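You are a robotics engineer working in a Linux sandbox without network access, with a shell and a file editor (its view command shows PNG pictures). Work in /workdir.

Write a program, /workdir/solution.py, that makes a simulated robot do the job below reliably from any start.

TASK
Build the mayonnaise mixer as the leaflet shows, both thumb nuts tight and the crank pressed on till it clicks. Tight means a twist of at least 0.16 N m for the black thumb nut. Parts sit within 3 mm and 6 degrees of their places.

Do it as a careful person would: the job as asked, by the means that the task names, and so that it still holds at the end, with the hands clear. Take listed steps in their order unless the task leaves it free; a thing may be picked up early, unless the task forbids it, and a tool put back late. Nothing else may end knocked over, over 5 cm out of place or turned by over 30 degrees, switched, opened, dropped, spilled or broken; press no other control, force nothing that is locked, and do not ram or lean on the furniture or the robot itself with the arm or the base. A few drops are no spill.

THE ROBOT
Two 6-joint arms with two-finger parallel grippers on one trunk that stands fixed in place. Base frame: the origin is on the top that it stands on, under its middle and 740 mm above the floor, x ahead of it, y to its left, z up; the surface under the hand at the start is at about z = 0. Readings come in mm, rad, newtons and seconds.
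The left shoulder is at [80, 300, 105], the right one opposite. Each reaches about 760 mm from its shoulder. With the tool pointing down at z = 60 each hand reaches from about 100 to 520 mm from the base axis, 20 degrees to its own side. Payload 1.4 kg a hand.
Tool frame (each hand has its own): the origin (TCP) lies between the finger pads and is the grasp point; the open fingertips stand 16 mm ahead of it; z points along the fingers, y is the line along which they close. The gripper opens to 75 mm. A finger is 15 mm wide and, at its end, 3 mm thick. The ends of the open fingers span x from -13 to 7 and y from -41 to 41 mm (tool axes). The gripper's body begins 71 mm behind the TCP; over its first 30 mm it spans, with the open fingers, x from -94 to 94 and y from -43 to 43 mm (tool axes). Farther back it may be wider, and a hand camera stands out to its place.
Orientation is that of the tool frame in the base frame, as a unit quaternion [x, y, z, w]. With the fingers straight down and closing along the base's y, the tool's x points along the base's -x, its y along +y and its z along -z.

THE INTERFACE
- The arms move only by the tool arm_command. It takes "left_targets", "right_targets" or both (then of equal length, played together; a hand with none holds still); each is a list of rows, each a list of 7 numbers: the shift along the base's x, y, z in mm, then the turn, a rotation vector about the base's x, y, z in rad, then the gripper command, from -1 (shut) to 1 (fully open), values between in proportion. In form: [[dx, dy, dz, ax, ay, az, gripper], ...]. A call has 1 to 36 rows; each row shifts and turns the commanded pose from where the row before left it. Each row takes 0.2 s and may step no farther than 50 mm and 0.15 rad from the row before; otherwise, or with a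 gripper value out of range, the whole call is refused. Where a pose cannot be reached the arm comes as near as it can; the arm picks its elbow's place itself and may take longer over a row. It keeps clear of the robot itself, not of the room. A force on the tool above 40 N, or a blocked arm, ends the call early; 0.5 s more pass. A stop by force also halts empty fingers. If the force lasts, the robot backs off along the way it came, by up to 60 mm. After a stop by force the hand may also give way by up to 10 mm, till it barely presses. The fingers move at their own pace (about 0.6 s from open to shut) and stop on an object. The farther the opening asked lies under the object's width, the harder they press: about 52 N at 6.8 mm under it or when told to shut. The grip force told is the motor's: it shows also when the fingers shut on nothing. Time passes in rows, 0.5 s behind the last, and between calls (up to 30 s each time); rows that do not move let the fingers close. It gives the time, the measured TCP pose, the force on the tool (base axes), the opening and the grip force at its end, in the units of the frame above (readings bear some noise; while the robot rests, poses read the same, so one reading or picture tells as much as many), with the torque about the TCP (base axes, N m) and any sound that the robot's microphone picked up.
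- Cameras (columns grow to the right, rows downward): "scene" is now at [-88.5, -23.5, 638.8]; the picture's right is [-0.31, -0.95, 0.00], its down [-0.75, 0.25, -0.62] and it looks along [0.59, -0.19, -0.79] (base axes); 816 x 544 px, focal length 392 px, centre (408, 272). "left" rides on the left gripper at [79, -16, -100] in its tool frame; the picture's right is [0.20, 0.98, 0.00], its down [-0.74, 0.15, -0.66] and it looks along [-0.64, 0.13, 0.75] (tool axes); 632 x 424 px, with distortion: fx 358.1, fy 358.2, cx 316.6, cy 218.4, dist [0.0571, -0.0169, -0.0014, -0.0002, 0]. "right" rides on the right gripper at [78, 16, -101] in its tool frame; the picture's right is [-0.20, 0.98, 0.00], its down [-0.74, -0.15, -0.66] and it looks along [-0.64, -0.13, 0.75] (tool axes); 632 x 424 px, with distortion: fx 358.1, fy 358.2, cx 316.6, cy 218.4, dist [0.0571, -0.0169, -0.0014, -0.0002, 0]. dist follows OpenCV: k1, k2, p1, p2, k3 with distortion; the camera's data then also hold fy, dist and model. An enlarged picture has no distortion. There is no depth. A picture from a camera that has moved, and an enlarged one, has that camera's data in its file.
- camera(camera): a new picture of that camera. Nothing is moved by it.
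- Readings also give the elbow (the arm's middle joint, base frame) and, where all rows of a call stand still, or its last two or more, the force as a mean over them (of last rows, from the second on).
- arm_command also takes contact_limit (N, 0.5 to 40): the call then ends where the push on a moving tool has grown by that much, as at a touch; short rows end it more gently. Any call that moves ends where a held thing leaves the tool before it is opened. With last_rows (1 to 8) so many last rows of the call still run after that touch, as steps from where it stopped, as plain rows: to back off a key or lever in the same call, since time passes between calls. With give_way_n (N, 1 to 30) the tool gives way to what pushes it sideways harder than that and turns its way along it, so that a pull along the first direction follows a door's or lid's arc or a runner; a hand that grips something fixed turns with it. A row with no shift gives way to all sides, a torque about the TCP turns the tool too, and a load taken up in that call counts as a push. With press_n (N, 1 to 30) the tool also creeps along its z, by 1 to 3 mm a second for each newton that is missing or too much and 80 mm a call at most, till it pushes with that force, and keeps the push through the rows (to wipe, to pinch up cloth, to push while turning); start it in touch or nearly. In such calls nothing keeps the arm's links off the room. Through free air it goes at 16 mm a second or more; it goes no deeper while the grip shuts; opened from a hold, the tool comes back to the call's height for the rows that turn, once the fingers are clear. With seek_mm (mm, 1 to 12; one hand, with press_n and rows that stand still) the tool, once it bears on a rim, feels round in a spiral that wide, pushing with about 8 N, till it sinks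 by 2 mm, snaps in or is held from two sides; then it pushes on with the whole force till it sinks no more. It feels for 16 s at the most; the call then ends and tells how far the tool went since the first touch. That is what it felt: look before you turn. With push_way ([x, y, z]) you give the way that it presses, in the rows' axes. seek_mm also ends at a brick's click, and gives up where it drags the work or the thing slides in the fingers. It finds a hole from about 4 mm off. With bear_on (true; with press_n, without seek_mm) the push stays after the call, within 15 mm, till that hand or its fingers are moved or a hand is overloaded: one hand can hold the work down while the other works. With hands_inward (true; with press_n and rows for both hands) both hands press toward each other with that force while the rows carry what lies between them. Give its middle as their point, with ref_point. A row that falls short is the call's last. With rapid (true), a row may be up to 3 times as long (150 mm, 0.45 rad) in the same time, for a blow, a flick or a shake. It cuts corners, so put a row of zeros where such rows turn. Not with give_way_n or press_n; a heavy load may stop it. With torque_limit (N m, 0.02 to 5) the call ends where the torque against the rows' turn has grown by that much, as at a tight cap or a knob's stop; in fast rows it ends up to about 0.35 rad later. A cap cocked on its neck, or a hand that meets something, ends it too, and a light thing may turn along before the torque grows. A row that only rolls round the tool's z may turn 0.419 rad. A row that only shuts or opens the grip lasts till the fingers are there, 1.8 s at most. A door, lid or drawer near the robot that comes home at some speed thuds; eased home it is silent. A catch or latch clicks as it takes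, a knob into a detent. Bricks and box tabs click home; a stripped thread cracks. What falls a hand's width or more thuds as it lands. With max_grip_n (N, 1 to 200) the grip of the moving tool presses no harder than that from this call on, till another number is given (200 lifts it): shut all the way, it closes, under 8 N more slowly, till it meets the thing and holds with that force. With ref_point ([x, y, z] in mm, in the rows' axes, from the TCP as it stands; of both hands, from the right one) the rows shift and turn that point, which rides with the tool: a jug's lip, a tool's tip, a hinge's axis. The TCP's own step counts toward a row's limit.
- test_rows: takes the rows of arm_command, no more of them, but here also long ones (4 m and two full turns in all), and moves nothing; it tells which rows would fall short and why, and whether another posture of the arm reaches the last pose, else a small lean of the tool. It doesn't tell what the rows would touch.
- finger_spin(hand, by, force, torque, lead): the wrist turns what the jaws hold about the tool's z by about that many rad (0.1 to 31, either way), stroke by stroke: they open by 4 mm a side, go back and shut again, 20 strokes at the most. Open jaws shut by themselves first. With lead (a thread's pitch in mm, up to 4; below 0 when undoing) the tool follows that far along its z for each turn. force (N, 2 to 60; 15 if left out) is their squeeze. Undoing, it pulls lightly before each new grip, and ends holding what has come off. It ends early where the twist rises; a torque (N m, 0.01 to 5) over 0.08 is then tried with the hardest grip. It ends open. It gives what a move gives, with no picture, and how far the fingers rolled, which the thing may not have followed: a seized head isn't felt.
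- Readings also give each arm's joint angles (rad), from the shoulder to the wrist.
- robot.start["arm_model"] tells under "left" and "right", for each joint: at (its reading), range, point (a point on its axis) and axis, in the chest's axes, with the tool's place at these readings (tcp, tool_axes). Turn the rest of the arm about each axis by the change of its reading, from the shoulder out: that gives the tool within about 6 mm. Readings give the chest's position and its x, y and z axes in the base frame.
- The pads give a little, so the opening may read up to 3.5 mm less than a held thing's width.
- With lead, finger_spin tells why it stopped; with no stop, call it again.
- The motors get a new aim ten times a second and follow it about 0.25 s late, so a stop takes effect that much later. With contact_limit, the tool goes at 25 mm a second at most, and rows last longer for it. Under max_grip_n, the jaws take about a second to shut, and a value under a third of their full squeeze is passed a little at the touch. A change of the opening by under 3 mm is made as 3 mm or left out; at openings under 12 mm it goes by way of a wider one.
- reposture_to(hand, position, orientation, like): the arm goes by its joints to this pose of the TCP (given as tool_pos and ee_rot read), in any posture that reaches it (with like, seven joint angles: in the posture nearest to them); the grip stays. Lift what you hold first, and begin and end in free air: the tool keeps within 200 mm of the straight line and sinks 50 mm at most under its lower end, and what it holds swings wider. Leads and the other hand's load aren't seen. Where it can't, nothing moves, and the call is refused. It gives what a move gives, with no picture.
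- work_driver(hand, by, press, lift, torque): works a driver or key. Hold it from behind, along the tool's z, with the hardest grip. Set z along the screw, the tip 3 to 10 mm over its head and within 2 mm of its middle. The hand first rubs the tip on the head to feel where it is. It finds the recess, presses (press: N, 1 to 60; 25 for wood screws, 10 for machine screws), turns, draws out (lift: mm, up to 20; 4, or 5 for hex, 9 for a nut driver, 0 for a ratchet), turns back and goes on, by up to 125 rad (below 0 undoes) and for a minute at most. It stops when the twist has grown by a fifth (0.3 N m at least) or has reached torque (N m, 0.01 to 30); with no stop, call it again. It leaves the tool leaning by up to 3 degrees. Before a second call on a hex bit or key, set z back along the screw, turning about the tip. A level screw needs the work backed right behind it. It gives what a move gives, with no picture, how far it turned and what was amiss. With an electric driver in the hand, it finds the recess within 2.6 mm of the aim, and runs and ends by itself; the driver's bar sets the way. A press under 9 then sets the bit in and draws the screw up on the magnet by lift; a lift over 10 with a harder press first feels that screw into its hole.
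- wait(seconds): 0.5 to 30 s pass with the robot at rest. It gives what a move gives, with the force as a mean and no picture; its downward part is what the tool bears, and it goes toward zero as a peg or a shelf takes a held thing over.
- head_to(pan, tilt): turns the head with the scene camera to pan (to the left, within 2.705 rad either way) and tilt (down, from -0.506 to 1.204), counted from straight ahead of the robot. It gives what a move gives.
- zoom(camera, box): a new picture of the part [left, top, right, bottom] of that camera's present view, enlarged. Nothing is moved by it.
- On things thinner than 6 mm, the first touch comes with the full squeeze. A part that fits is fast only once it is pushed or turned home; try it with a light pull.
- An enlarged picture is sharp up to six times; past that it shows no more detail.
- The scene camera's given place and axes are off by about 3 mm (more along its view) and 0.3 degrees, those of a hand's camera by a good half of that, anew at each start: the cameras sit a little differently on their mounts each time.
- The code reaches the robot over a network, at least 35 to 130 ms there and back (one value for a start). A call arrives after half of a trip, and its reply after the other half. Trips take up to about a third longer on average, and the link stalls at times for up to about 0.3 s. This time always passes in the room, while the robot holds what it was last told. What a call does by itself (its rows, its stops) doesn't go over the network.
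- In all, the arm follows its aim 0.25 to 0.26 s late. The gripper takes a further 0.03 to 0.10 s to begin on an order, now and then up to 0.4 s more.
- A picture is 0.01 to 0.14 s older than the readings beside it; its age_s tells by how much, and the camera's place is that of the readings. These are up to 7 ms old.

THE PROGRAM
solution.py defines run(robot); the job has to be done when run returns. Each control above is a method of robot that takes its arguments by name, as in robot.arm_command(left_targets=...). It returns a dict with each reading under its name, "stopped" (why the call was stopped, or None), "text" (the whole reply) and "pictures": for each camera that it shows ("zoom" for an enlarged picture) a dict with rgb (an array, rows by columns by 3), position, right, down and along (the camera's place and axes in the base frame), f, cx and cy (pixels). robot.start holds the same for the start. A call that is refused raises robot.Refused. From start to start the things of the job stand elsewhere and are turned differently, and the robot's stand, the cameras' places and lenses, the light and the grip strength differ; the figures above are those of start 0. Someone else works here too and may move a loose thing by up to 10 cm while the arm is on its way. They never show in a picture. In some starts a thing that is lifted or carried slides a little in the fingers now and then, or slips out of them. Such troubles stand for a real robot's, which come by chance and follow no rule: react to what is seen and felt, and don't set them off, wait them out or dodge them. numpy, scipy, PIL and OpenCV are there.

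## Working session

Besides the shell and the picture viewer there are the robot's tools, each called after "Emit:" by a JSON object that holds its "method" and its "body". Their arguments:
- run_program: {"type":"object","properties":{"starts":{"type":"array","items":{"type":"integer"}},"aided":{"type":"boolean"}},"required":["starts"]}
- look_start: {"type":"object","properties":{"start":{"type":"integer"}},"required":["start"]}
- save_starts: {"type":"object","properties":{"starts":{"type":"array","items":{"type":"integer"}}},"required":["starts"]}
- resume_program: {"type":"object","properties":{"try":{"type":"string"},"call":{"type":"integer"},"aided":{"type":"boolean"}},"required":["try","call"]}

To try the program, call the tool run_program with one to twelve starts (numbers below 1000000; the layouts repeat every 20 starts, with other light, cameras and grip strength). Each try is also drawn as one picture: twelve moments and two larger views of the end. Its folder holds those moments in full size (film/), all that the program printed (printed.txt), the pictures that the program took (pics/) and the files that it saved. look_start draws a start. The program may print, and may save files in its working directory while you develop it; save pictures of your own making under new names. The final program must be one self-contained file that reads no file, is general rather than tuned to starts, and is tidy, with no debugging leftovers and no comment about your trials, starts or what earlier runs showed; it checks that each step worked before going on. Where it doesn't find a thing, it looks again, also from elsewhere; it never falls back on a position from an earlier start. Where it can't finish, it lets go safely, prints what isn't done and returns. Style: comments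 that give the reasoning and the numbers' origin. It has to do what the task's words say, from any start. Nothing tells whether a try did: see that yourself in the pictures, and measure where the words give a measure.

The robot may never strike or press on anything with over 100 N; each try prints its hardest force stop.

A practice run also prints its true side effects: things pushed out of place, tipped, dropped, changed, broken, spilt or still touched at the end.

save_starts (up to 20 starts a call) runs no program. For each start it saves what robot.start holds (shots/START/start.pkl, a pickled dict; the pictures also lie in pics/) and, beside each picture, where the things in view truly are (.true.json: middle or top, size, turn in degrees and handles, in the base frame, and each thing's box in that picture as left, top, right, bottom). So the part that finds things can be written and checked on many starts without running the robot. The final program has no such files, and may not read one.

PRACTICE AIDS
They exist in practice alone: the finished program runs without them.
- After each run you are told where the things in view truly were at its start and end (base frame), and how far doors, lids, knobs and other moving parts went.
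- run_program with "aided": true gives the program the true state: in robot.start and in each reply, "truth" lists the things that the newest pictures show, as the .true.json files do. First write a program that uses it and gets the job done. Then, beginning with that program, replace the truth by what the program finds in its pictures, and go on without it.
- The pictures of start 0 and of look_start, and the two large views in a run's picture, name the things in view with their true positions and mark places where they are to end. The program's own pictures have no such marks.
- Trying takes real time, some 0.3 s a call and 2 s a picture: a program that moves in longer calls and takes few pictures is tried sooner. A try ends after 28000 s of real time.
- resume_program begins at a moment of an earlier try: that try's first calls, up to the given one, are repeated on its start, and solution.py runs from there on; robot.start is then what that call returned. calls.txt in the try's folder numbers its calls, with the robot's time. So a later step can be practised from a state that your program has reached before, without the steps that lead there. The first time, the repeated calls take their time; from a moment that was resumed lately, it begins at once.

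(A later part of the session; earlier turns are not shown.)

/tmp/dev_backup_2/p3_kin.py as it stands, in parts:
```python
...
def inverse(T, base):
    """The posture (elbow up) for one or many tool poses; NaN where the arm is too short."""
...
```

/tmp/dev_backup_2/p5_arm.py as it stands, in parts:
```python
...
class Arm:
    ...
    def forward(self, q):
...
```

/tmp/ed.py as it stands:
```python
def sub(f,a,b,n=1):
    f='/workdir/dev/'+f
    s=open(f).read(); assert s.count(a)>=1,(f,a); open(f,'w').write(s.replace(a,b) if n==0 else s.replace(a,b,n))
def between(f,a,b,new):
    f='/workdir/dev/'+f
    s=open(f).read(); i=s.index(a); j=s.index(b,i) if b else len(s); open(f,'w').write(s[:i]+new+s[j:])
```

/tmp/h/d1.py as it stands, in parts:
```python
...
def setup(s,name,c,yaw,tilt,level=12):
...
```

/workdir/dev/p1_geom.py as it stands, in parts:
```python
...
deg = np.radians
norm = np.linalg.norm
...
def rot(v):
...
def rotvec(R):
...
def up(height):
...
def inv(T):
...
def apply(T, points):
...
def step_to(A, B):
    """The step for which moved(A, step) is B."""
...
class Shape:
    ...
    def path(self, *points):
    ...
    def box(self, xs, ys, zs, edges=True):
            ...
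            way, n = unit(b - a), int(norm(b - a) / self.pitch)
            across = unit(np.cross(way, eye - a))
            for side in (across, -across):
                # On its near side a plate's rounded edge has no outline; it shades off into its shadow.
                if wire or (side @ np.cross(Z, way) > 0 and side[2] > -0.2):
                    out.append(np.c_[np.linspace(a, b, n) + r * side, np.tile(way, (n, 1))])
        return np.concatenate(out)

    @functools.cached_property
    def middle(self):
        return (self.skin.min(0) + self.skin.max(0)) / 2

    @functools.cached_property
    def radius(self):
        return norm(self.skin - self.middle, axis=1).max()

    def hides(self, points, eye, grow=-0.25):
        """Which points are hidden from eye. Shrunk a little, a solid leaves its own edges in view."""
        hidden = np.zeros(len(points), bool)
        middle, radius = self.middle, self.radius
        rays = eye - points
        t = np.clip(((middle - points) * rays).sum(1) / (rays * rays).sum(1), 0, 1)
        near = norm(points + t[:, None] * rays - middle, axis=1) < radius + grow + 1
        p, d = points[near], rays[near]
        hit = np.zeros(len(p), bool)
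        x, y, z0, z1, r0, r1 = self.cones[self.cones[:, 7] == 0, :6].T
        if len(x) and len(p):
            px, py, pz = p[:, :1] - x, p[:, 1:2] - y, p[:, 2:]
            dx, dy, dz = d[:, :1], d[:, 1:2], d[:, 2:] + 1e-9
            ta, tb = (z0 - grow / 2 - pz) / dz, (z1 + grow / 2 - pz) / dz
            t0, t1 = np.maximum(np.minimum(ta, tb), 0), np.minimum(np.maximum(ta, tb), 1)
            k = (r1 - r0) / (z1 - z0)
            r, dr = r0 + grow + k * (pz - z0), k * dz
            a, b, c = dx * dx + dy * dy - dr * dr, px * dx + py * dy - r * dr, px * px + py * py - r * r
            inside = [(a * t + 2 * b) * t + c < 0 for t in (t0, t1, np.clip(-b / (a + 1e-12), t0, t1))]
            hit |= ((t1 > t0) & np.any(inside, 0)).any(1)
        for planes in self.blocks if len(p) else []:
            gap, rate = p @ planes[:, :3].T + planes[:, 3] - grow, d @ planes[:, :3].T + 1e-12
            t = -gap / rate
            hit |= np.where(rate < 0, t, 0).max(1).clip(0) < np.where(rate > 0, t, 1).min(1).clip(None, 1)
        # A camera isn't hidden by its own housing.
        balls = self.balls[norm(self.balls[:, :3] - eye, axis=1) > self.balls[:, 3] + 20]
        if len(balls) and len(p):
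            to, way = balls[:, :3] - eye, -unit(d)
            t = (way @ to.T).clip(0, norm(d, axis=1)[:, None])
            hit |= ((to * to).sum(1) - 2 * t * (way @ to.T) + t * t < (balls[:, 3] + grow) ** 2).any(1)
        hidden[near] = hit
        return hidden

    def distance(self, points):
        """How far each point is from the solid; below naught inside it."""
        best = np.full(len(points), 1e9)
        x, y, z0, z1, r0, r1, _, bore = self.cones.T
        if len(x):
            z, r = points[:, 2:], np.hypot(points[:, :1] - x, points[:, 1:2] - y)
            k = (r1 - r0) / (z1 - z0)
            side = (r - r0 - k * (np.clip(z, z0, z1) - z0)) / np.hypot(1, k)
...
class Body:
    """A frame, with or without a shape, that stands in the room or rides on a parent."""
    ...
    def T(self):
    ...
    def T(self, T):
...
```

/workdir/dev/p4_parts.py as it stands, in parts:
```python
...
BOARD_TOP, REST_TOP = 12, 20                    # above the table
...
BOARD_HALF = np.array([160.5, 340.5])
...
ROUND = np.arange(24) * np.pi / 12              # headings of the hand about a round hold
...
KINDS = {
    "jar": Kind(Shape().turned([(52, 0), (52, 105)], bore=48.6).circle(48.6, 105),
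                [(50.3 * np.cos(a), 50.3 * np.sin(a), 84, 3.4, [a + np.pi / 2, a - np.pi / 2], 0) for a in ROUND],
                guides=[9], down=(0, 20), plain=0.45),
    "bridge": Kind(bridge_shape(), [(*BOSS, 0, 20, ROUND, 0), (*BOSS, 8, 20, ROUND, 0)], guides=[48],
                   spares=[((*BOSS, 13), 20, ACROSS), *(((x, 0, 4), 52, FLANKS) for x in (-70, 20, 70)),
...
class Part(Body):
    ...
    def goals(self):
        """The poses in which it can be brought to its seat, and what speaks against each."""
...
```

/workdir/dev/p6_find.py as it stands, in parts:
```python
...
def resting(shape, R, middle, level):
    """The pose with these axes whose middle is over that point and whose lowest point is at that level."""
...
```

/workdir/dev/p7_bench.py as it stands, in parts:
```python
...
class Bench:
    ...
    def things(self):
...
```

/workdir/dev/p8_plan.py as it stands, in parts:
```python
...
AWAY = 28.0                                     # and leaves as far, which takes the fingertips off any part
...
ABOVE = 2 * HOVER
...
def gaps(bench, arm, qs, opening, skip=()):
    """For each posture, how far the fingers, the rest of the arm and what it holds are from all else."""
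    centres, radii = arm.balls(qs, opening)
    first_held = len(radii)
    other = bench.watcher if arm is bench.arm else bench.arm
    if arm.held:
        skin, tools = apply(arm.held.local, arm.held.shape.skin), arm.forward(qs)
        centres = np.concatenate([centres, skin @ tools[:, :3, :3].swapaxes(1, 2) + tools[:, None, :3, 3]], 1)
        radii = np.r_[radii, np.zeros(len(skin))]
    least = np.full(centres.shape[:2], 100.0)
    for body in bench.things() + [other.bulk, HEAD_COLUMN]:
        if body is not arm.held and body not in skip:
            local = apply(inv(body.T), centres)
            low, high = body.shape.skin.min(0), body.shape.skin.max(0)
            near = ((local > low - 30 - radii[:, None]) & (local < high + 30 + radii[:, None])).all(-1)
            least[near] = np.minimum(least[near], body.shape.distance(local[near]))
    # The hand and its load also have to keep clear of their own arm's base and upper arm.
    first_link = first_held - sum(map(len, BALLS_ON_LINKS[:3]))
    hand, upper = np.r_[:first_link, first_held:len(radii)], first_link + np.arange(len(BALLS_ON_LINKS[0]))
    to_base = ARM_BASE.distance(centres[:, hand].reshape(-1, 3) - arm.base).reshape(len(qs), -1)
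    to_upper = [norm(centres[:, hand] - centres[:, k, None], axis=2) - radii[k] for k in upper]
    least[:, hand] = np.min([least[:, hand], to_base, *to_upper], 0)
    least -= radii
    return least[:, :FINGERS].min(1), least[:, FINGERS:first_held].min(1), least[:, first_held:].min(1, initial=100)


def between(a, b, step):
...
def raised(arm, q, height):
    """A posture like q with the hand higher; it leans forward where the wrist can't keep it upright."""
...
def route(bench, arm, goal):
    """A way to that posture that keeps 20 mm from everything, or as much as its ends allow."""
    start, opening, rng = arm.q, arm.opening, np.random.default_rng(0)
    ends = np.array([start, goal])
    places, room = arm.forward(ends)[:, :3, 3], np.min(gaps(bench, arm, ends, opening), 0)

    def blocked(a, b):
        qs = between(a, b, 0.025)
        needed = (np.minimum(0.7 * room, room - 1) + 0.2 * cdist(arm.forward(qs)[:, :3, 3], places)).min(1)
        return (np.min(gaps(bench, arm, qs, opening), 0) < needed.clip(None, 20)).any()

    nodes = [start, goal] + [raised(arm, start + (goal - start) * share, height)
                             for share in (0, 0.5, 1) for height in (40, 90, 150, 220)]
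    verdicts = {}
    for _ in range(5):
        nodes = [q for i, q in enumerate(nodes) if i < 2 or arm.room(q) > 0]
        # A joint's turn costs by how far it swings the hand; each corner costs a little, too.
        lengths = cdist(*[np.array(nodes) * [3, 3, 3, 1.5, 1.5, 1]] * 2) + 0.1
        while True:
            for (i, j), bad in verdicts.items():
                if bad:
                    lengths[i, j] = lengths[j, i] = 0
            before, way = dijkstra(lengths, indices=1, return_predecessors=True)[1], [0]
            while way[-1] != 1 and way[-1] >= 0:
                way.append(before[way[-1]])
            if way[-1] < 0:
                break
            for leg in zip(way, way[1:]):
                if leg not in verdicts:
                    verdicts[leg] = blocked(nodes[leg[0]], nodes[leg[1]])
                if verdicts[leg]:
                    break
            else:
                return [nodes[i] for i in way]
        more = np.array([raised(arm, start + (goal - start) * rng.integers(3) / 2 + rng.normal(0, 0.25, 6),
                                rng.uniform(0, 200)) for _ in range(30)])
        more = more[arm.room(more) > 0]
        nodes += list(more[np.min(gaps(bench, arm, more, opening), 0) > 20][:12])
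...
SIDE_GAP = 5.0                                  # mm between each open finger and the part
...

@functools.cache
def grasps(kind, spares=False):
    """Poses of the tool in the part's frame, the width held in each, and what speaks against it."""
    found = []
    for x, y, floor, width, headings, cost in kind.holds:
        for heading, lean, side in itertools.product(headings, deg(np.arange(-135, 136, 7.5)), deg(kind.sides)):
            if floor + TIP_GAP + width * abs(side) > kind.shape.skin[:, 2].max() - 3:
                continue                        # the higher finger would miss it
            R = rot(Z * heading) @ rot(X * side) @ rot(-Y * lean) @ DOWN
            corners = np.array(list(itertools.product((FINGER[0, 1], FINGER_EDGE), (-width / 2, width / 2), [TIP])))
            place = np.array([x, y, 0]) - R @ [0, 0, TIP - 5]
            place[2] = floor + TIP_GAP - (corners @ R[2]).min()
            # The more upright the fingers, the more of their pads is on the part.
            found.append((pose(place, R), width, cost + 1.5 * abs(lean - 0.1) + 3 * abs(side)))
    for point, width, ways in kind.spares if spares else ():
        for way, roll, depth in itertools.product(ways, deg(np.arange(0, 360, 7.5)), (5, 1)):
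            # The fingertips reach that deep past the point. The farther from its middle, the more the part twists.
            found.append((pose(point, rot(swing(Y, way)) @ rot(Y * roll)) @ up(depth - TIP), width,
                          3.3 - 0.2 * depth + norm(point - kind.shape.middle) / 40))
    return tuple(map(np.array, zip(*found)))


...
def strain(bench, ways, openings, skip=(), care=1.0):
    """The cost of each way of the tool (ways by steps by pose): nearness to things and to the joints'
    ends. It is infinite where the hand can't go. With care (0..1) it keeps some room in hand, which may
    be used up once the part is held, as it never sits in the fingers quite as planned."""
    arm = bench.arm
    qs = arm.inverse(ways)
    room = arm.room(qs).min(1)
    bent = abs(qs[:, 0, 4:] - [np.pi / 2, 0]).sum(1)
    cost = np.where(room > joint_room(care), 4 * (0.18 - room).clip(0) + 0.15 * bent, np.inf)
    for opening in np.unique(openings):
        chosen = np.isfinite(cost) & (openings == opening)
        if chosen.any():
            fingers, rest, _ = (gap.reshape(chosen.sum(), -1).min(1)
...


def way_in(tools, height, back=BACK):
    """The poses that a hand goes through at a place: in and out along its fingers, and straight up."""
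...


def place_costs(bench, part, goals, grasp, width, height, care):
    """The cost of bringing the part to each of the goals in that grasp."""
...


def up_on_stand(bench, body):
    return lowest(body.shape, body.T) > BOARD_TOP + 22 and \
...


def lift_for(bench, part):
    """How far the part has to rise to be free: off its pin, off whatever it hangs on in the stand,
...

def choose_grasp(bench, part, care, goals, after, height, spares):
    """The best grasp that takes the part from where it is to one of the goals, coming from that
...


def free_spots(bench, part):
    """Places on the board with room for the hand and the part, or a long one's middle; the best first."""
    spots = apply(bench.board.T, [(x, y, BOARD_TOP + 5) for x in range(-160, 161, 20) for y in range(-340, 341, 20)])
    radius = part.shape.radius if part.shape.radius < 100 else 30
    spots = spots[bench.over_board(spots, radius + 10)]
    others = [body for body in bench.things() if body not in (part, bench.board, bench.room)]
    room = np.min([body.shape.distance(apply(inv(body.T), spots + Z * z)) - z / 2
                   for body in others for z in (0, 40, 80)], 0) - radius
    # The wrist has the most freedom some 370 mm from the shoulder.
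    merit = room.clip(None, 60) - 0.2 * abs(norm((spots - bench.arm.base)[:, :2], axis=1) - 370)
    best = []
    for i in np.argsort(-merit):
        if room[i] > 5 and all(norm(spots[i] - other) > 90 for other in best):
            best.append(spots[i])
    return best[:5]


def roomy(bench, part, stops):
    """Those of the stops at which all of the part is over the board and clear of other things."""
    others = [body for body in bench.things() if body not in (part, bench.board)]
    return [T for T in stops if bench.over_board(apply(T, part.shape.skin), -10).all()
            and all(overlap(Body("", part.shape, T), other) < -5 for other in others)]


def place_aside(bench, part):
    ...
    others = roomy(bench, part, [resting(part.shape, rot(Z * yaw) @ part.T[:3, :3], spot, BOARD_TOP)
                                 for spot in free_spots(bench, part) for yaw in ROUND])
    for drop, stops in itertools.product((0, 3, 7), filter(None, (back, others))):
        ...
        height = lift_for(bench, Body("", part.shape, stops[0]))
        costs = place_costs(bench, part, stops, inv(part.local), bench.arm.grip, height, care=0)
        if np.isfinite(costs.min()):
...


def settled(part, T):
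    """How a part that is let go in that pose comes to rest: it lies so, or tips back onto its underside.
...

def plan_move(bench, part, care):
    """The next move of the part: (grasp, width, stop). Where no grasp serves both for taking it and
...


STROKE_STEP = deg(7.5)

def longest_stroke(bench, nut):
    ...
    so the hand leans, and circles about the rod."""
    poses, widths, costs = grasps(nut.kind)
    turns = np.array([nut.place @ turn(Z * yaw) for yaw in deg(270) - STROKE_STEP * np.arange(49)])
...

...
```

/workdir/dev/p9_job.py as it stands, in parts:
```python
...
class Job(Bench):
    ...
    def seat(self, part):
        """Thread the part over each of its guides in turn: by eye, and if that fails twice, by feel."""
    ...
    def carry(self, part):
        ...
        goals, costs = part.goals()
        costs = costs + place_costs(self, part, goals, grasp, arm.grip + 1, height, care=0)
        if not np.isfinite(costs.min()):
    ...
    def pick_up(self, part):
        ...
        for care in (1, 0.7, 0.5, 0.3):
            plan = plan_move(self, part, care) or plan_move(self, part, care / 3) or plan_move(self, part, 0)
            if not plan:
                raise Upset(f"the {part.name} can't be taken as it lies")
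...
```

```bash
cd /tmp; cat > /tmp/e5.py <<'E'
from ed import *
sub('p8_plan.py','''@functools.cache
def grasps(kind, spares=False):
    """Poses of the tool in the part's frame, the width held in each, and what speaks against it."""
''','''@functools.cache
def grasps(kind):
    """Poses of the tool in the part's frame; for each the width held, what speaks against it, and
    whether it serves for building the part in."""
''')
sub('p8_plan.py','''cost + 1.5 * abs(lean - 0.1) + 3 * abs(side)))
    for point, width, ways in kind.spares if spares else ():''','''cost + 1.5 * abs(lean - 0.1) + 3 * abs(side), True))
    for point, width, ways in kind.spares:''')
sub('p8_plan.py','''norm(point - kind.shape.middle) / 40))''','''norm(point - kind.shape.middle) / 40, False))''')
sub('p8_plan.py','''    poses, widths, costs = grasps(nut.kind)''','''    poses, widths, costs, _ = grasps(nut.kind)''')
between('p8_plan.py','''    for opening in np.unique(openings):''','''def way_in''','''    near = np.full((2, len(qs)), 100.0)
    # Most ways fail at their first pose, which saves trying the others.
    for opening, steps in itertools.product(np.unique(openings), (slice(1), slice(1, None))):
        chosen = np.isfinite(cost) & (openings == opening)
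        if chosen.any():
            found = np.array(gaps(bench, arm, qs[chosen, steps].reshape(-1, 6), opening, skip)[:2])
            near[:, chosen] = np.minimum(near[:, chosen], found.reshape(2, chosen.sum(), -1).min(2))
            # The balls are fuller than the hand, so a little overlap is no touch yet.
            cost[(near[0] <= 1.1 * care - 0.5) | (near[1] <= 3 * care - 2)] = np.inf
    return cost + 0.15 * (3 - near[0]).clip(0) + 0.06 * (12 - near[1]).clip(0)


''')
between('p8_plan.py','''def place_costs''','''def up_on_stand''','''def place_costs(bench, part, tools, widths, height, care):
    """The cost of bringing the part down from that height with the tool ending in each of these poses."""
    held, bench.arm.held = bench.arm.held, None
    costs = strain(bench, way_in(tools, height, AWAY), np.broadcast_to(widths + 7, len(tools)), [part], care)
    bench.arm.held = held
    return costs


''')
between('p8_plan.py','''def choose_grasp''','''def roomy''','''def free_spots(bench, part):
    """Places on the board with room for the part and the hand round it, the best first."""
    grid = np.array([(x, y, BOARD_TOP + 5) for x in range(-120, 121, 20) for y in range(-300, 301, 20)])
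    spots = apply(bench.board.T, grid)
    others = [body for body in bench.things() if body not in (part, bench.board, bench.room)]
    room = np.min([body.shape.distance(apply(inv(body.T), spots + Z * z)) - z / 2
                   for body in others for z in (0, 40, 80)], 0)
    to_edge = (BOARD_HALF - abs(grid[:, :2])).min(1)
    # The wrist has the most freedom some 370 mm from the shoulder.
    merit = (room - part.shape.radius).clip(None, 60) + (to_edge - part.shape.radius - 10).clip(None, 0) \\
        - 0.2 * abs(norm((spots - bench.arm.base)[:, :2], axis=1) - 370)
    best = []
    for i in np.argsort(-merit):
        if room[i] > 25 and all(norm(spots[i] - other) > 70 for other in best):
            best.append(spots[i])
    return best[:8]


''')
sub('p8_plan.py','''    """Those of the stops at which all of the part is over the board and clear of other things."""''','''    """Those of the stops at which the part is on the board and clear of other things."""''')
sub('p8_plan.py','''part.shape.skin), -10).all()''','''part.shape.skin), -20).all()''')
sub('p8_plan.py','''place_costs(bench, part, stops, inv(part.local), bench.arm.grip, height, care=0)''','''place_costs(bench, part, stops @ inv(part.local), bench.arm.grip, height, care=0)''')
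sub('p8_plan.py','''for spot in free_spots(bench, part) for yaw in ROUND])''','''for spot in free_spots(bench, part)[:3] for yaw in ROUND])''')
sub('p9_job.py','''place_costs(self, part, goals, grasp, arm.grip + 1, height, care=0)''','''place_costs(self, part, goals @ grasp, arm.grip + 1, height, care=0)''')
between('p8_plan.py','''def plan_move''','''STROKE_STEP =''','''class Planner:
    """Finds the moves that bring a part to its seat. Costs are arrays with an entry for each grasp."""

    def __init__(self, bench, part, care):
        self.bench, self.part, self.care = bench, part, care
        self.poses, self.widths, self.costs, self.builds = grasps(part.kind)
        self.at_seat = {}

    def from_above(self, T):
        return np.flatnonzero((T @ self.poses)[:, 2, 2] < 0.05)

    def take_costs(self, T, only=True):
        """The costs of taking the part when it lies at T."""
        bench, part, before = self.bench, self.part, self.part.T
        costs, chosen = np.full(len(self.poses), np.inf), np.flatnonzero(only & ((T @ self.poses)[:, 2, 2] < 0.05))
        part.T = T
        ways = way_in(T @ self.poses[chosen], lift_for(bench, part))
        coming = self.costs[chosen] + strain(bench, ways[:, :4], self.widths[chosen] + 2 * SIDE_GAP, care=self.care)
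        ways, chosen, coming = (array[np.isfinite(coming)] for array in (ways, chosen, coming))
        costs[chosen] = coming + strain(bench, ways[:, [0, 4, 5]], self.widths[chosen], [part], self.care)
        part.T = before
        return costs

    def put_costs(self, T):
        """The costs of putting it down at T."""
        costs, tools = np.full(len(self.poses), np.inf), T @ self.poses
        chosen, height = tools[:, 2, 2] < 0.05, lift_for(self.bench, Body("", self.part.shape, T))
        costs[chosen] = place_costs(self.bench, self.part, tools[chosen], self.widths[chosen], height, self.care)
        return costs

    def finish(self, costs):
        """The least cost of taking the part at these costs and building it in, and the grasp for it."""
        (goals, extra), height, best = self.part.goals(), self.part.kind.guides[0] + ABOVE, (np.inf, None)
        for i in np.argsort(np.where(self.builds, costs, np.inf))[:self.builds.sum()]:
            if costs[i] >= best[0] - 0.15:
                break
            if i not in self.at_seat:
                self.at_seat[i] = (extra + place_costs(self.bench, self.part, goals @ self.poses[i],
                                                       self.widths[i], height, self.care)).min()
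            best = min(best, (costs[i] + self.at_seat[i], i), key=lambda plan: plan[0])
        return best

    def stops(self):
        """Where it can be put down, one spot after the other; lastly, where it was laid out."""
        bench, part = self.bench, self.part
        for spot in free_spots(bench, part):
            yield roomy(bench, part, [resting(part.shape, rot(Z * yaw) @ rot(X * deg(tilt)), spot, BOARD_TOP)
                                      for tilt in part.kind.down for yaw in ROUND[::2]])

    def next_move(self):
        """(grasp, width, stop), or None if there is no way. Where no grasp serves both for taking the part and
        for building it in, it is first put down at a stop on the board, turned another way; else stop is None."""
        part = self.part
        first = self.take_costs(part.T)
        for tool in part.failed:
            first += 0.7 * (norm(rotvec((part.T @ self.poses)[:, :3, :3] @ tool[:3, :3].T), axis=1) < 0.4)
        cost, i = self.finish(first)
        if np.isfinite(cost):
            return self.poses[i], self.widths[i], None
        stops, puts, takes, ends = [], [], [], []
        for more in self.stops() if np.isfinite(first.min()) else ():
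            for stop in more:
                rest = settled(part, stop)
                stops.append(stop)
                # Each move is a risk, and more so where the part has to tip over.
                puts.append(self.put_costs(stop) + 3 + norm(step_to(stop, rest)[3:]))
                takes.append(self.take_costs(rest))
                ends.append(self.finish(takes[-1])[0])
            onward = np.array(ends)
            for _ in range(2 if stops else 0):
                onward = np.minimum(onward, (takes + (puts + onward[:, None]).min(0)).min(1))
            totals = first + (puts + onward[:, None]) if stops else np.inf
            if np.isfinite(np.min(totals)):
                stop, i = np.unravel_index(totals.argmin(), totals.shape)
                return self.poses[i], self.widths[i], stops[stop]


''')
sub('p8_plan.py','''    def from_above(self, T):
        return np.flatnonzero((T @ self.poses)[:, 2, 2] < 0.05)

''','')
sub('p8_plan.py','''    def take_costs(self, T, only=True):''','''    def take_costs(self, T):''')
sub('p8_plan.py','''np.flatnonzero(only & ((T @ self.poses)[:, 2, 2] < 0.05))''','''np.flatnonzero((T @ self.poses)[:, 2, 2] < 0.05)''')
sub('p8_plan.py','''        """Where it can be put down, one spot after the other; lastly, where it was laid out."""
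        bench, part = self.bench, self.part
''','''        """Where it can be put down, in batches: where it was laid out, and one free spot after the other."""
        bench, part = self.bench, self.part
        yield [T for T in part.came_from[:1] if part.kind is KINDS["strap"]]
''')
sub('p9_job.py','''            plan = plan_move(self, part, care) or plan_move(self, part, care / 3) or plan_move(self, part, 0)
''','''            plan = next(filter(None, (Planner(self, part, less).next_move() for less in (care, care / 3, 0))), None)
''')
sub('p8_plan.py','''            local = apply(inv(body.T), centres)
            low, high = body.shape.skin.min(0), body.shape.skin.max(0)
            near = ((local > low - 30 - radii[:, None]) & (local < high + 30 + radii[:, None])).all(-1)
            least[near] = np.minimum(least[near], body.shape.distance(local[near]))
''','''            box = apply(body.T, body.shape.skin)
            near = ((lows < box.max(0)[:, None, None]) & (highs > box.min(0)[:, None, None])).all(0)
            if near.any():
                least[near] = np.minimum(least[near], body.shape.distance(apply(inv(body.T), centres[near])))
''')
sub('p8_plan.py','''    least = np.full(centres.shape[:2], 100.0)
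''','''    least = np.full(centres.shape[:2], 100.0)
    lows, highs = (np.ascontiguousarray(centres.transpose(2, 0, 1)) + way * (radii + 30) for way in (-1, 1))
''')
E
python /tmp/e5.py; cd /workdir; export OMP_NUM_THREADS=1; (timeout 560 python /tmp/mock3.py jar,bridge,beater,strap,pin 6 1 > /tmp/h/a.txt 2>&1 &  timeout 560 python /tmp/mock3.py gear,nut,funnel 6 1 > /tmp/h/b.txt 2>&1; wait); cat > /tmp/h/show.sh <<'E'
cat "$@" | sed -E "s/^[0-9]+ \[[^]]*\] //; s/sim [0-9]+ calls [0-9]+ pics [0-9]+ //; s/\(\[[^]]*\]\)//g; s/![a-z ]+: (the [a-z ]+ can't be taken as it lies)/!no plan/g; s/the [a-z ]+ can't be built in//" | cut -c1-200
E
bash /tmp/h/show.sh /tmp/h/a.txt /tmp/h/b.txt
```

```text
FAILED cpu 0 jar t90 at [461.  19.]; !no plan ; !no plan ;  {}
FAILED cpu 0 jar t90 at [479.  24.]; !no plan ; !no plan ;  {}
FAILED cpu 0 jar t90 at [363. -96.]; !no plan ; !no plan ;  {}
FAILED cpu 0 jar t90 at [416.  38.]; !no plan ; !no plan ;  {}
FAILED cpu 0 jar t90 at [358.  19.]; !no plan ; !no plan ;  {}
FAILED cpu 0 jar t90 at [404.  30.]; !no plan ; !no plan ;  {}
OK cpu 32 bridge t180 at [ 474. -348.]; ->[502 -295 t129]; ->[478 -295 t60]; ->[496 -295 t0]; bridge x4; [bridge 32s] {('bridge', 'put_in', 'pick_up'): [-1.6, 20.1]}
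OK cpu 23 bridge t-130 at [ 474. -402.]; ->[436 -19 t129]; ->[405 -92 t30]; bridge x3; [bridge 23s] {}
OK cpu 16 bridge t0 at [ 458. -281.]; ->[439 -66 t30]; bridge x2 {}
FAILED cpu 254 bridge t180 at [ 461. -110.]; !no plan ; !no plan ;  {}
OK cpu 12 bridge t-130 at [ 413. -329.]; ->[409 1 t60]; !bridge: there is no free way for the right arm ; ->[452 -194 t130]; ->[411 10 t60]; bridge x2 {('bridge',): [-0.7, 35.5]}
OK cpu 17 bridge t0 at [ 520. -232.]; ->[425 -86 t0]; bridge x2 {}
OK cpu 6 left beater t88 at [491. -10.]; ->[365 -58 t88]; ->[396 -49 t88]; left beater x3 {}
OK cpu 5 left beater t88 at [466. -54.]; ->[433 -20 t88]; left beater x2 {}
FAILED cpu 24 left beater t88 at [ 167. -289.]; ->[359 -443 t88]; !left beater: there is no free way for the right arm ; !left beater: the left beater can't be put in as it is held ;  {('left beater',
OK cpu 1 left beater t88 at [362. -32.] {}
FAILED cpu 9 left beater t88 at [321. -29.]; ->[383 59 t88]; !left beater: there is no free way for the right arm ; ->[360 20 t88];  {}
FAILED cpu 8 left beater t88 at [ 362. -102.]; !left beater: there is no free way for the right arm ; !left beater: there is no free way for the right arm ;  {}
OK cpu 4 strap t0 at [ 519. -155.]; ->[425 -245 t0]; strap x2 {('strap', 'put_in', 'seat'): [-1.8, 23.6], ('strap', 'put_in', 'let_go'): [-1.3, 24.4]}
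OK cpu 4 strap t0 at [ 432. -402.]; ->[425 -245 t0]; strap x2 {('strap', 'put_in', 'seat'): [-2.4, 19.6], ('strap', 'put_in', 'let_go'): [-2.5, 20.4]}
OK cpu 4 strap t0 at [ 482. -310.]; ->[425 -245 t0]; strap x2 {('strap', 'put_in', 'pick_up'): [-1.0, 45.0], ('strap', 'put_in', 'seat'): [-2.3, 19.1], ('strap', 'put_in', 'let_go'): [-2.4, 19.5]}
OK cpu 4 strap t0 at [ 459. -186.]; ->[425 -245 t0]; strap x2 {('strap', 'put_in', 'seat'): [-2.9, 25.1], ('strap', 'put_in', 'let_go'): [-2.4, 26.0]}
OK cpu 5 strap t0 at [ 443. -202.]; ->[375 -245 t0]; strap x2 {}
OK cpu 5 strap t0 at [ 477. -232.]; ->[425 -245 t0]; strap x2 {('strap', 'put_in', 'pick_up'): [-1.0, 45.0], ('strap', 'put_in', 'seat'): [-4.8, 18.6], ('strap', 'put_in', 'let_go'): [-4.8, 18.7]}
OK cpu 1 drip pin t86 at [ 344. -513.] {}
OK cpu 5 drip pin t86 at [ 450. -509.]; ->[363 -502 t86]; drip pin x2 {}
OK cpu 1 drip pin t86 at [ 253. -558.] {}
OK cpu 5 drip pin t86 at [ 412. -220.]; ->[363 -502 t86]; drip pin x2 {}
OK cpu 6 drip pin t86 at [ 351. -229.]; ->[296 -567 t86]; drip pin x2 {('drip pin', 'put_in', 'pick_up'): [-1.2, 45.0]}
OK cpu 5 drip pin t86 at [ 386. -531.]; ->[326 -567 t86]; drip pin x2 {}
```

```bash
cat > /tmp/h/d2.py <<'E'
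import sys; sys.path.insert(0,'/tmp/h')
from d1 import *
import cProfile,pstats
b,part=setup(1,'left small gear',(210,-229),0,180,0)
P=Planner(b,part,1); t=time.time(); first=P.take_costs(part.T); print(np.isfinite(first).sum(),time.time()-t)
st=list(P.stops())[1]; print(len(st),time.time()-t)
pr=cProfile.Profile(); pr.enable()
for stop in st[::6]:
    t=time.time(); a=P.put_costs(stop); t1=time.time(); c=P.take_costs(settled(part,stop)); t2=time.time(); e=P.finish(c)
    print(np.isfinite(a).sum(),np.isfinite(c).sum(),round(e[0],1),'%.2f %.2f %.2f'%(t1-t,t2-t1,time.time()-t2))
pr.disable(); pstats.Stats(pr).sort_stats('tottime').print_stats(8)
E
cd /workdir; export OMP_NUM_THREADS=1; cat /tmp/h/b.txt; python /tmp/h/d2.py | cut -c1-150
```

```text
8 0.18494248390197754
48 1.1410255432128906
250 220 0.7 0.34 0.33 0.02
250 220 0.7 0.31 0.35 0.02
282 214 0.7 0.34 0.30 0.01
124 226 0.7 0.17 0.31 0.00
229 206 0.7 0.33 0.30 0.00
123 236 0.6 0.16 0.32 0.00
130 103 2.5 0.26 0.24 0.05
130 98 2.5 0.30 0.24 0.02
         279852 function calls (276269 primitive calls) in 4.736 seconds

   Ordered by: internal time
   List reduced from 186 to 8 due to restriction <8>

   ncalls  tottime  percall  cumtime  percall filename:lineno(function)
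    18972    1.925    0.000    1.925    0.000 {method 'reduce' of 'numpy.ufunc' objects}
     1642    0.970    0.001    2.866    0.002 /workdir/dev/p1_geom.py:228(distance)
      141    0.790    0.006    4.514    0.032 /workdir/dev/p8_plan.py:19(gaps)
     4531    0.128    0.000    0.130    0.000 /workdir/dev/p1_geom.py:55(apply)
      141    0.069    0.000    0.202    0.001 /workdir/dev/p5_arm.py:86(balls)
       48    0.060    0.001    0.081    0.002 /workdir/dev/p3_kin.py:39(inverse)
```

```bash
cd /tmp; cat > /tmp/e6.py <<'E'
from ed import *
between('p8_plan.py','''    def put_costs(self, T):''','''    def finish(self, costs):''','''    def put_costs(self, T, costs):
        """These costs of holding the part, with those of putting it down at T on top."""
        chosen, total = np.isfinite(costs), costs.copy()
        total[chosen] += place_costs(self.bench, self.part, T @ self.poses[chosen], self.widths[chosen],
                                     lift_for(self.bench, Body("", self.part.shape, T)), self.care)
        return total

''')
between('p8_plan.py','''    def stops(self):''','''STROKE_STEP =''','''    @functools.cached_property
    def stops(self):
        """Where it can be put down, in batches: on its rests, if it has any, and on one free spot after the other."""
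        bench, part = self.bench, self.part
        return [part.came_from[:part.kind.shape.bar]] + [
            roomy(bench, part, [resting(part.shape, rot(Z * yaw) @ rot(X * deg(tilt)), spot, BOARD_TOP)
                                for tilt in part.kind.down for yaw in ROUND[::2]]) for spot in free_spots(bench, part)]

    def next_move(self):
        """The first of the fewest moves, as (grasp, width, stop); None if four won't do. Where no grasp serves both
        for taking the part and for building it in, it is put down at a stop, turned another way; else stop is None."""
        part = self.part
        held = self.take_costs(part.T)
        for tool in part.failed:
            held += 0.7 * (norm(rotvec((part.T @ self.poses)[:, :3, :3] @ tool[:3, :3].T), axis=1) < 0.4)
        cost, i = self.finish(held)
        if np.isfinite(cost):
            return self.poses[i], self.widths[i], None
        firsts, reached = {}, []                # the first move on the way to each grasp; the stops got to so far
        for _ in range(3):
            then, before = np.full(len(held), np.inf), dict(firsts)
            for batch in self.stops if np.isfinite(held.min()) else ():
                plans = [(np.inf, None)]
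                for stop in (stop for stop in batch if id(stop) not in reached):
                    costs = self.put_costs(stop, held)
                    i, rest = costs.argmin(), settled(part, stop)
                    if np.isfinite(costs[i]):
                        reached.append(id(stop))
                        move = before.get(i, (self.poses[i], self.widths[i], stop))
                        # A part that has to tip over may not come to rest quite as planned.
                        costs = costs[i] + norm(step_to(stop, rest)[3:]) + self.take_costs(rest)
                        plans.append((self.finish(costs)[0], move))
                        firsts.update(dict.fromkeys(np.flatnonzero(costs < then), move))
                        then = np.minimum(then, costs)
                cost, move = min(plans, key=lambda plan: plan[0])
                if move:
                    return move
            held = then


''')
sub('p8_plan.py','''    qs = arm.inverse(ways)
    room = arm.room(qs).min(1)
''','''    qs = arm.inverse(ways)
    room = np.where(ways[:, 0, 2, 2] < 0.05, arm.room(qs).min(1), -1)      # the hand never comes from below
''')
sub('p8_plan.py','''        costs, chosen = np.full(len(self.poses), np.inf), np.flatnonzero((T @ self.poses)[:, 2, 2] < 0.05)
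        part.T = T
        ways = way_in(T @ self.poses[chosen], lift_for(bench, part))
        coming = self.costs[chosen] + strain(bench, ways[:, :4], self.widths[chosen] + 2 * SIDE_GAP, care=self.care)
        ways, chosen, coming = (array[np.isfinite(coming)] for array in (ways, chosen, coming))
        costs[chosen] = coming + strain(bench, ways[:, [0, 4, 5]], self.widths[chosen], [part], self.care)
''','''        part.T = T
        ways = way_in(T @ self.poses, lift_for(bench, part))
        costs = self.costs + strain(bench, ways[:, :4], self.widths + 2 * SIDE_GAP, care=self.care)
        chosen = np.isfinite(costs)
        costs[chosen] += strain(bench, ways[chosen][:, [0, 4, 5]], self.widths[chosen], [part], self.care)
''')
between('p8_plan.py','''    def blocked(a, b):''','''        # A joint's turn costs''','''    def blocked(a, b, margin):
        qs = between(a, b, 0.025)
        gain = 0.01 * margin * cdist(arm.forward(qs)[:, :3, 3], places)
        needed = (np.minimum(0.7 * room, room - 1) + gain).min(1)
        return (np.min(gaps(bench, arm, qs, opening), 0) < needed.clip(None, margin)).any()

    nodes = [start, goal] + [raised(arm, start + (goal - start) * share, height)
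                             for share in (0, 0.5, 1) for height in (40, 90, 150, 220)]
    nodes += [arm.inverse(T @ up(-back)) for T in arm.forward(ends) for back in (40, 90)]
    verdicts = {}
    for margin in (20, 20, 20, 20, 14, 10, 7):
        verdicts = {leg: bad for leg, bad in verdicts.items() if margin == 20 or not bad}
        nodes = [q for i, q in enumerate(nodes) if i < 2 or arm.room(q) > 0]
''')
sub('p8_plan.py','blocked(nodes[leg[0]], nodes[leg[1]])','blocked(nodes[leg[0]], nodes[leg[1]], margin)')
sub('p8_plan.py','''    """A way to that posture that keeps 20 mm from everything, or as much as its ends allow."""''','''    """A way to that posture that keeps 20 mm from everything, or as much as its ends allow; less, if need be."""''')
E
python /tmp/e6.py; cd /workdir; export OMP_NUM_THREADS=1; (timeout 560 python /tmp/mock3.py bridge,beater,crank,funnel 6 1 > /tmp/h/a.txt 2>&1 &  timeout 560 python /tmp/mock3.py gear,nut 6 1 > /tmp/h/b.txt 2>&1; wait); bash /tmp/h/show.sh /tmp/h/a.txt /tmp/h/b.txt
```

```text
OK cpu 12 bridge t180 at [ 474. -348.]; ->[502 -295 t129]; ->[479 1 t60]; ->[510 -245 t0]; bridge x4 {}
OK cpu 9 bridge t-130 at [ 474. -402.]; ->[436 -19 t129]; ->[405 -92 t30]; bridge x3 {}
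OK cpu 3 bridge t0 at [ 458. -281.]; ->[510 -245 t0]; bridge x2 {}
FAILED cpu 5 bridge t180 at [ 461. -110.]; !no plan ; !no plan ;  {}
OK cpu 7 bridge t-130 at [ 413. -329.]; ->[409 1 t60]; ->[460 -245 t0]; bridge x3 {}
OK cpu 3 bridge t0 at [ 520. -232.]; ->[510 -245 t0]; bridge x2 {}
OK cpu 4 left beater t88 at [491. -10.]; ->[453 -349 t88]; left beater x2 {}
OK cpu 3 left beater t88 at [466. -54.]; ->[433 -20 t88]; left beater x2 {}
OK cpu 17 left beater t88 at [ 167. -289.]; ->[359 -443 t88]; !left beater: there is no free way for the right arm  {('left beater', 'put_in', 'pick_up'): [-7.5, -23.4], ('left beater', 'back_off'): [
OK cpu 1 left beater t88 at [362. -32.] {}
OK cpu 4 left beater t88 at [321. -29.]; ->[383 59 t88]; left beater x2 {}
OK cpu 9 left beater t88 at [ 362. -102.] {}
OK cpu 67 crank t89 at [ 529. -280.]; ->[271 -529 t89]; ->[248 -545 t0]; crank x3; [crank 67s] {}
OK cpu 8 crank t-89 at [ 532. -232.]; ->[425 -19 t15]; crank x2 {}
OK cpu 1 crank t0 at [ 218. -597.] {}
FAILED cpu 14 crank t165 at [ 412. -224.]; !no plan ; !no plan ;  {}
OK cpu 63 crank t89 at [ 277. -421.]; ->[360 -547 t89]; ->[249 -516 t15]; crank x3; [crank 63s] {}
OK cpu 6 crank t-89 at [ 394. -530.]; ->[290 -562 t89]; crank x2 {}
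OK cpu 6 funnel t72 at [ 510. -283.]; ->[322 -504 t72]; funnel x2 {}
FAILED cpu 7 funnel t180 at [ 423. -539.]; !no plan ; !no plan ;  {}
OK cpu 1 funnel t72 at [ 326. -460.] {}
FAILED cpu 8 funnel t180 at [ 332. -492.]; !no plan ; !no plan ;  {}
OK cpu 1 funnel t72 at [ 442. -259.] {}
OK cpu 3 funnel t180 at [ 364. -563.]; ->[274 -552 t72]; funnel x2 {('funnel', 'put_in', 'pick_up'): [-1.4, 3.3]}
FAILED cpu 7 left small gear t180 at [ 210. -229.]; !no plan ; !no plan ;  {}
OK cpu 4 left small gear t90 at [ 384. -194.]; ->[418 -35 t55]; left small gear x2 {}
OK cpu 1 left small gear t0 at [ 196. -384.] {}
FAILED cpu 10 left small gear t180 at [ 181. -174.]; !no plan ; !no plan ;  {}
OK cpu 1 left small gear t90 at [ 335. -289.] {}
OK cpu 1 left small gear t0 at [ 245. -486.] {}
OK cpu 4 large gear t118 at [ 481. -276.]; ->[432 27 t117]; large gear x2 {}
OK cpu 1 large gear t0 at [ 510. -343.] {}
OK cpu 7 large gear t118 at [ 285. -433.]; ->[433 -14 t50]; large gear x2 {}
OK cpu 1 large gear t0 at [ 196. -149.] {}
OK cpu 37 large gear t118 at [ 249. -405.]; ->[327 -557 t117]; ->[401 -5 t25]; large gear x3; [large gear 37s] {}
OK cpu 1 large gear t0 at [ 384. -458.] {}
FAILED cpu 8 left thumb nut t180 at [ 438. -249.]; !no plan ; !no plan ;  {}
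OK cpu 1 left thumb nut t90 at [ 463. -341.] {}
OK cpu 2 left thumb nut t0 at [ 158. -579.] {}
OK cpu 3 left thumb nut t180 at [ 204. -326.]; ->[278 -551 t89]; left thumb nut x2 {}
OK cpu 4 left thumb nut t90 at [ 217. -391.]; ->[381 -59 t89]; left thumb nut x2 {}
OK cpu 2 left thumb nut t0 at [ 283. -555.] {}
```

```bash
cd /workdir; ls; ls dev; wc -l dev/p*.py dev/head.py; python dev/build.py /tmp/x.py; wc /tmp/x.py /tmp/sol_v1.py /tmp/sol_v2.py solution.py; ls runs | tail -30
```

```text
dev
pics
runs
shots
solution.py
start0
states
__pycache__
brief.sh
build.py
dbg.py
devlog.py
ex.py
ex2.py
head.py
kin0.py
models_dev.py
p1_geom.py
p2_vision.py
p3_kin.py
p4_parts.py
p5_arm.py
p6_find.py
p7_bench.py
p8_plan.py
p9_job.py
run_dev.py
run_drop.py
sheet.py
vc.py
vl.py
   268 dev/p1_geom.py
   244 dev/p2_vision.py
   112 dev/p3_kin.py
   250 dev/p4_parts.py
   218 dev/p5_arm.py
   183 dev/p6_find.py
   365 dev/p7_bench.py
   363 dev/p8_plan.py
   516 dev/p9_job.py
    10 dev/head.py
  2529 total
unused: []
undefined: set()
2473 lines; over 120: [1617]
['print(f"The {nut.name} took a twist of {twist:.2f} N m.")', 'print(f"{part.name}: {upset}")', 'print(f"On leaving: {upset}")', 'print(f"Stopping: {upset}")', 'print(f"Not built in: {\', \'.join(left)}." if left else "The mixer is built.")']
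  2473  16790 129513 /tmp/x.py
  2274  15236 116993 /tmp/sol_v1.py
  2283  15312 117532 /tmp/sol_v2.py
  2283  15312 117532 solution.py
  9313  62650 481570 total
031_start146
031_start147
031_start149
031_start151
031_start158
031_start159
032_start200
032_start201
032_start202
032_start203
032_start204
032_start205
032_start206
032_start207
032_start208
032_start209
032_start210
032_start211
033_start312
033_start313
033_start314
033_start315
033_start316
033_start317
033_start318
033_start319
033_start320
033_start321
033_start322
033_start323
```

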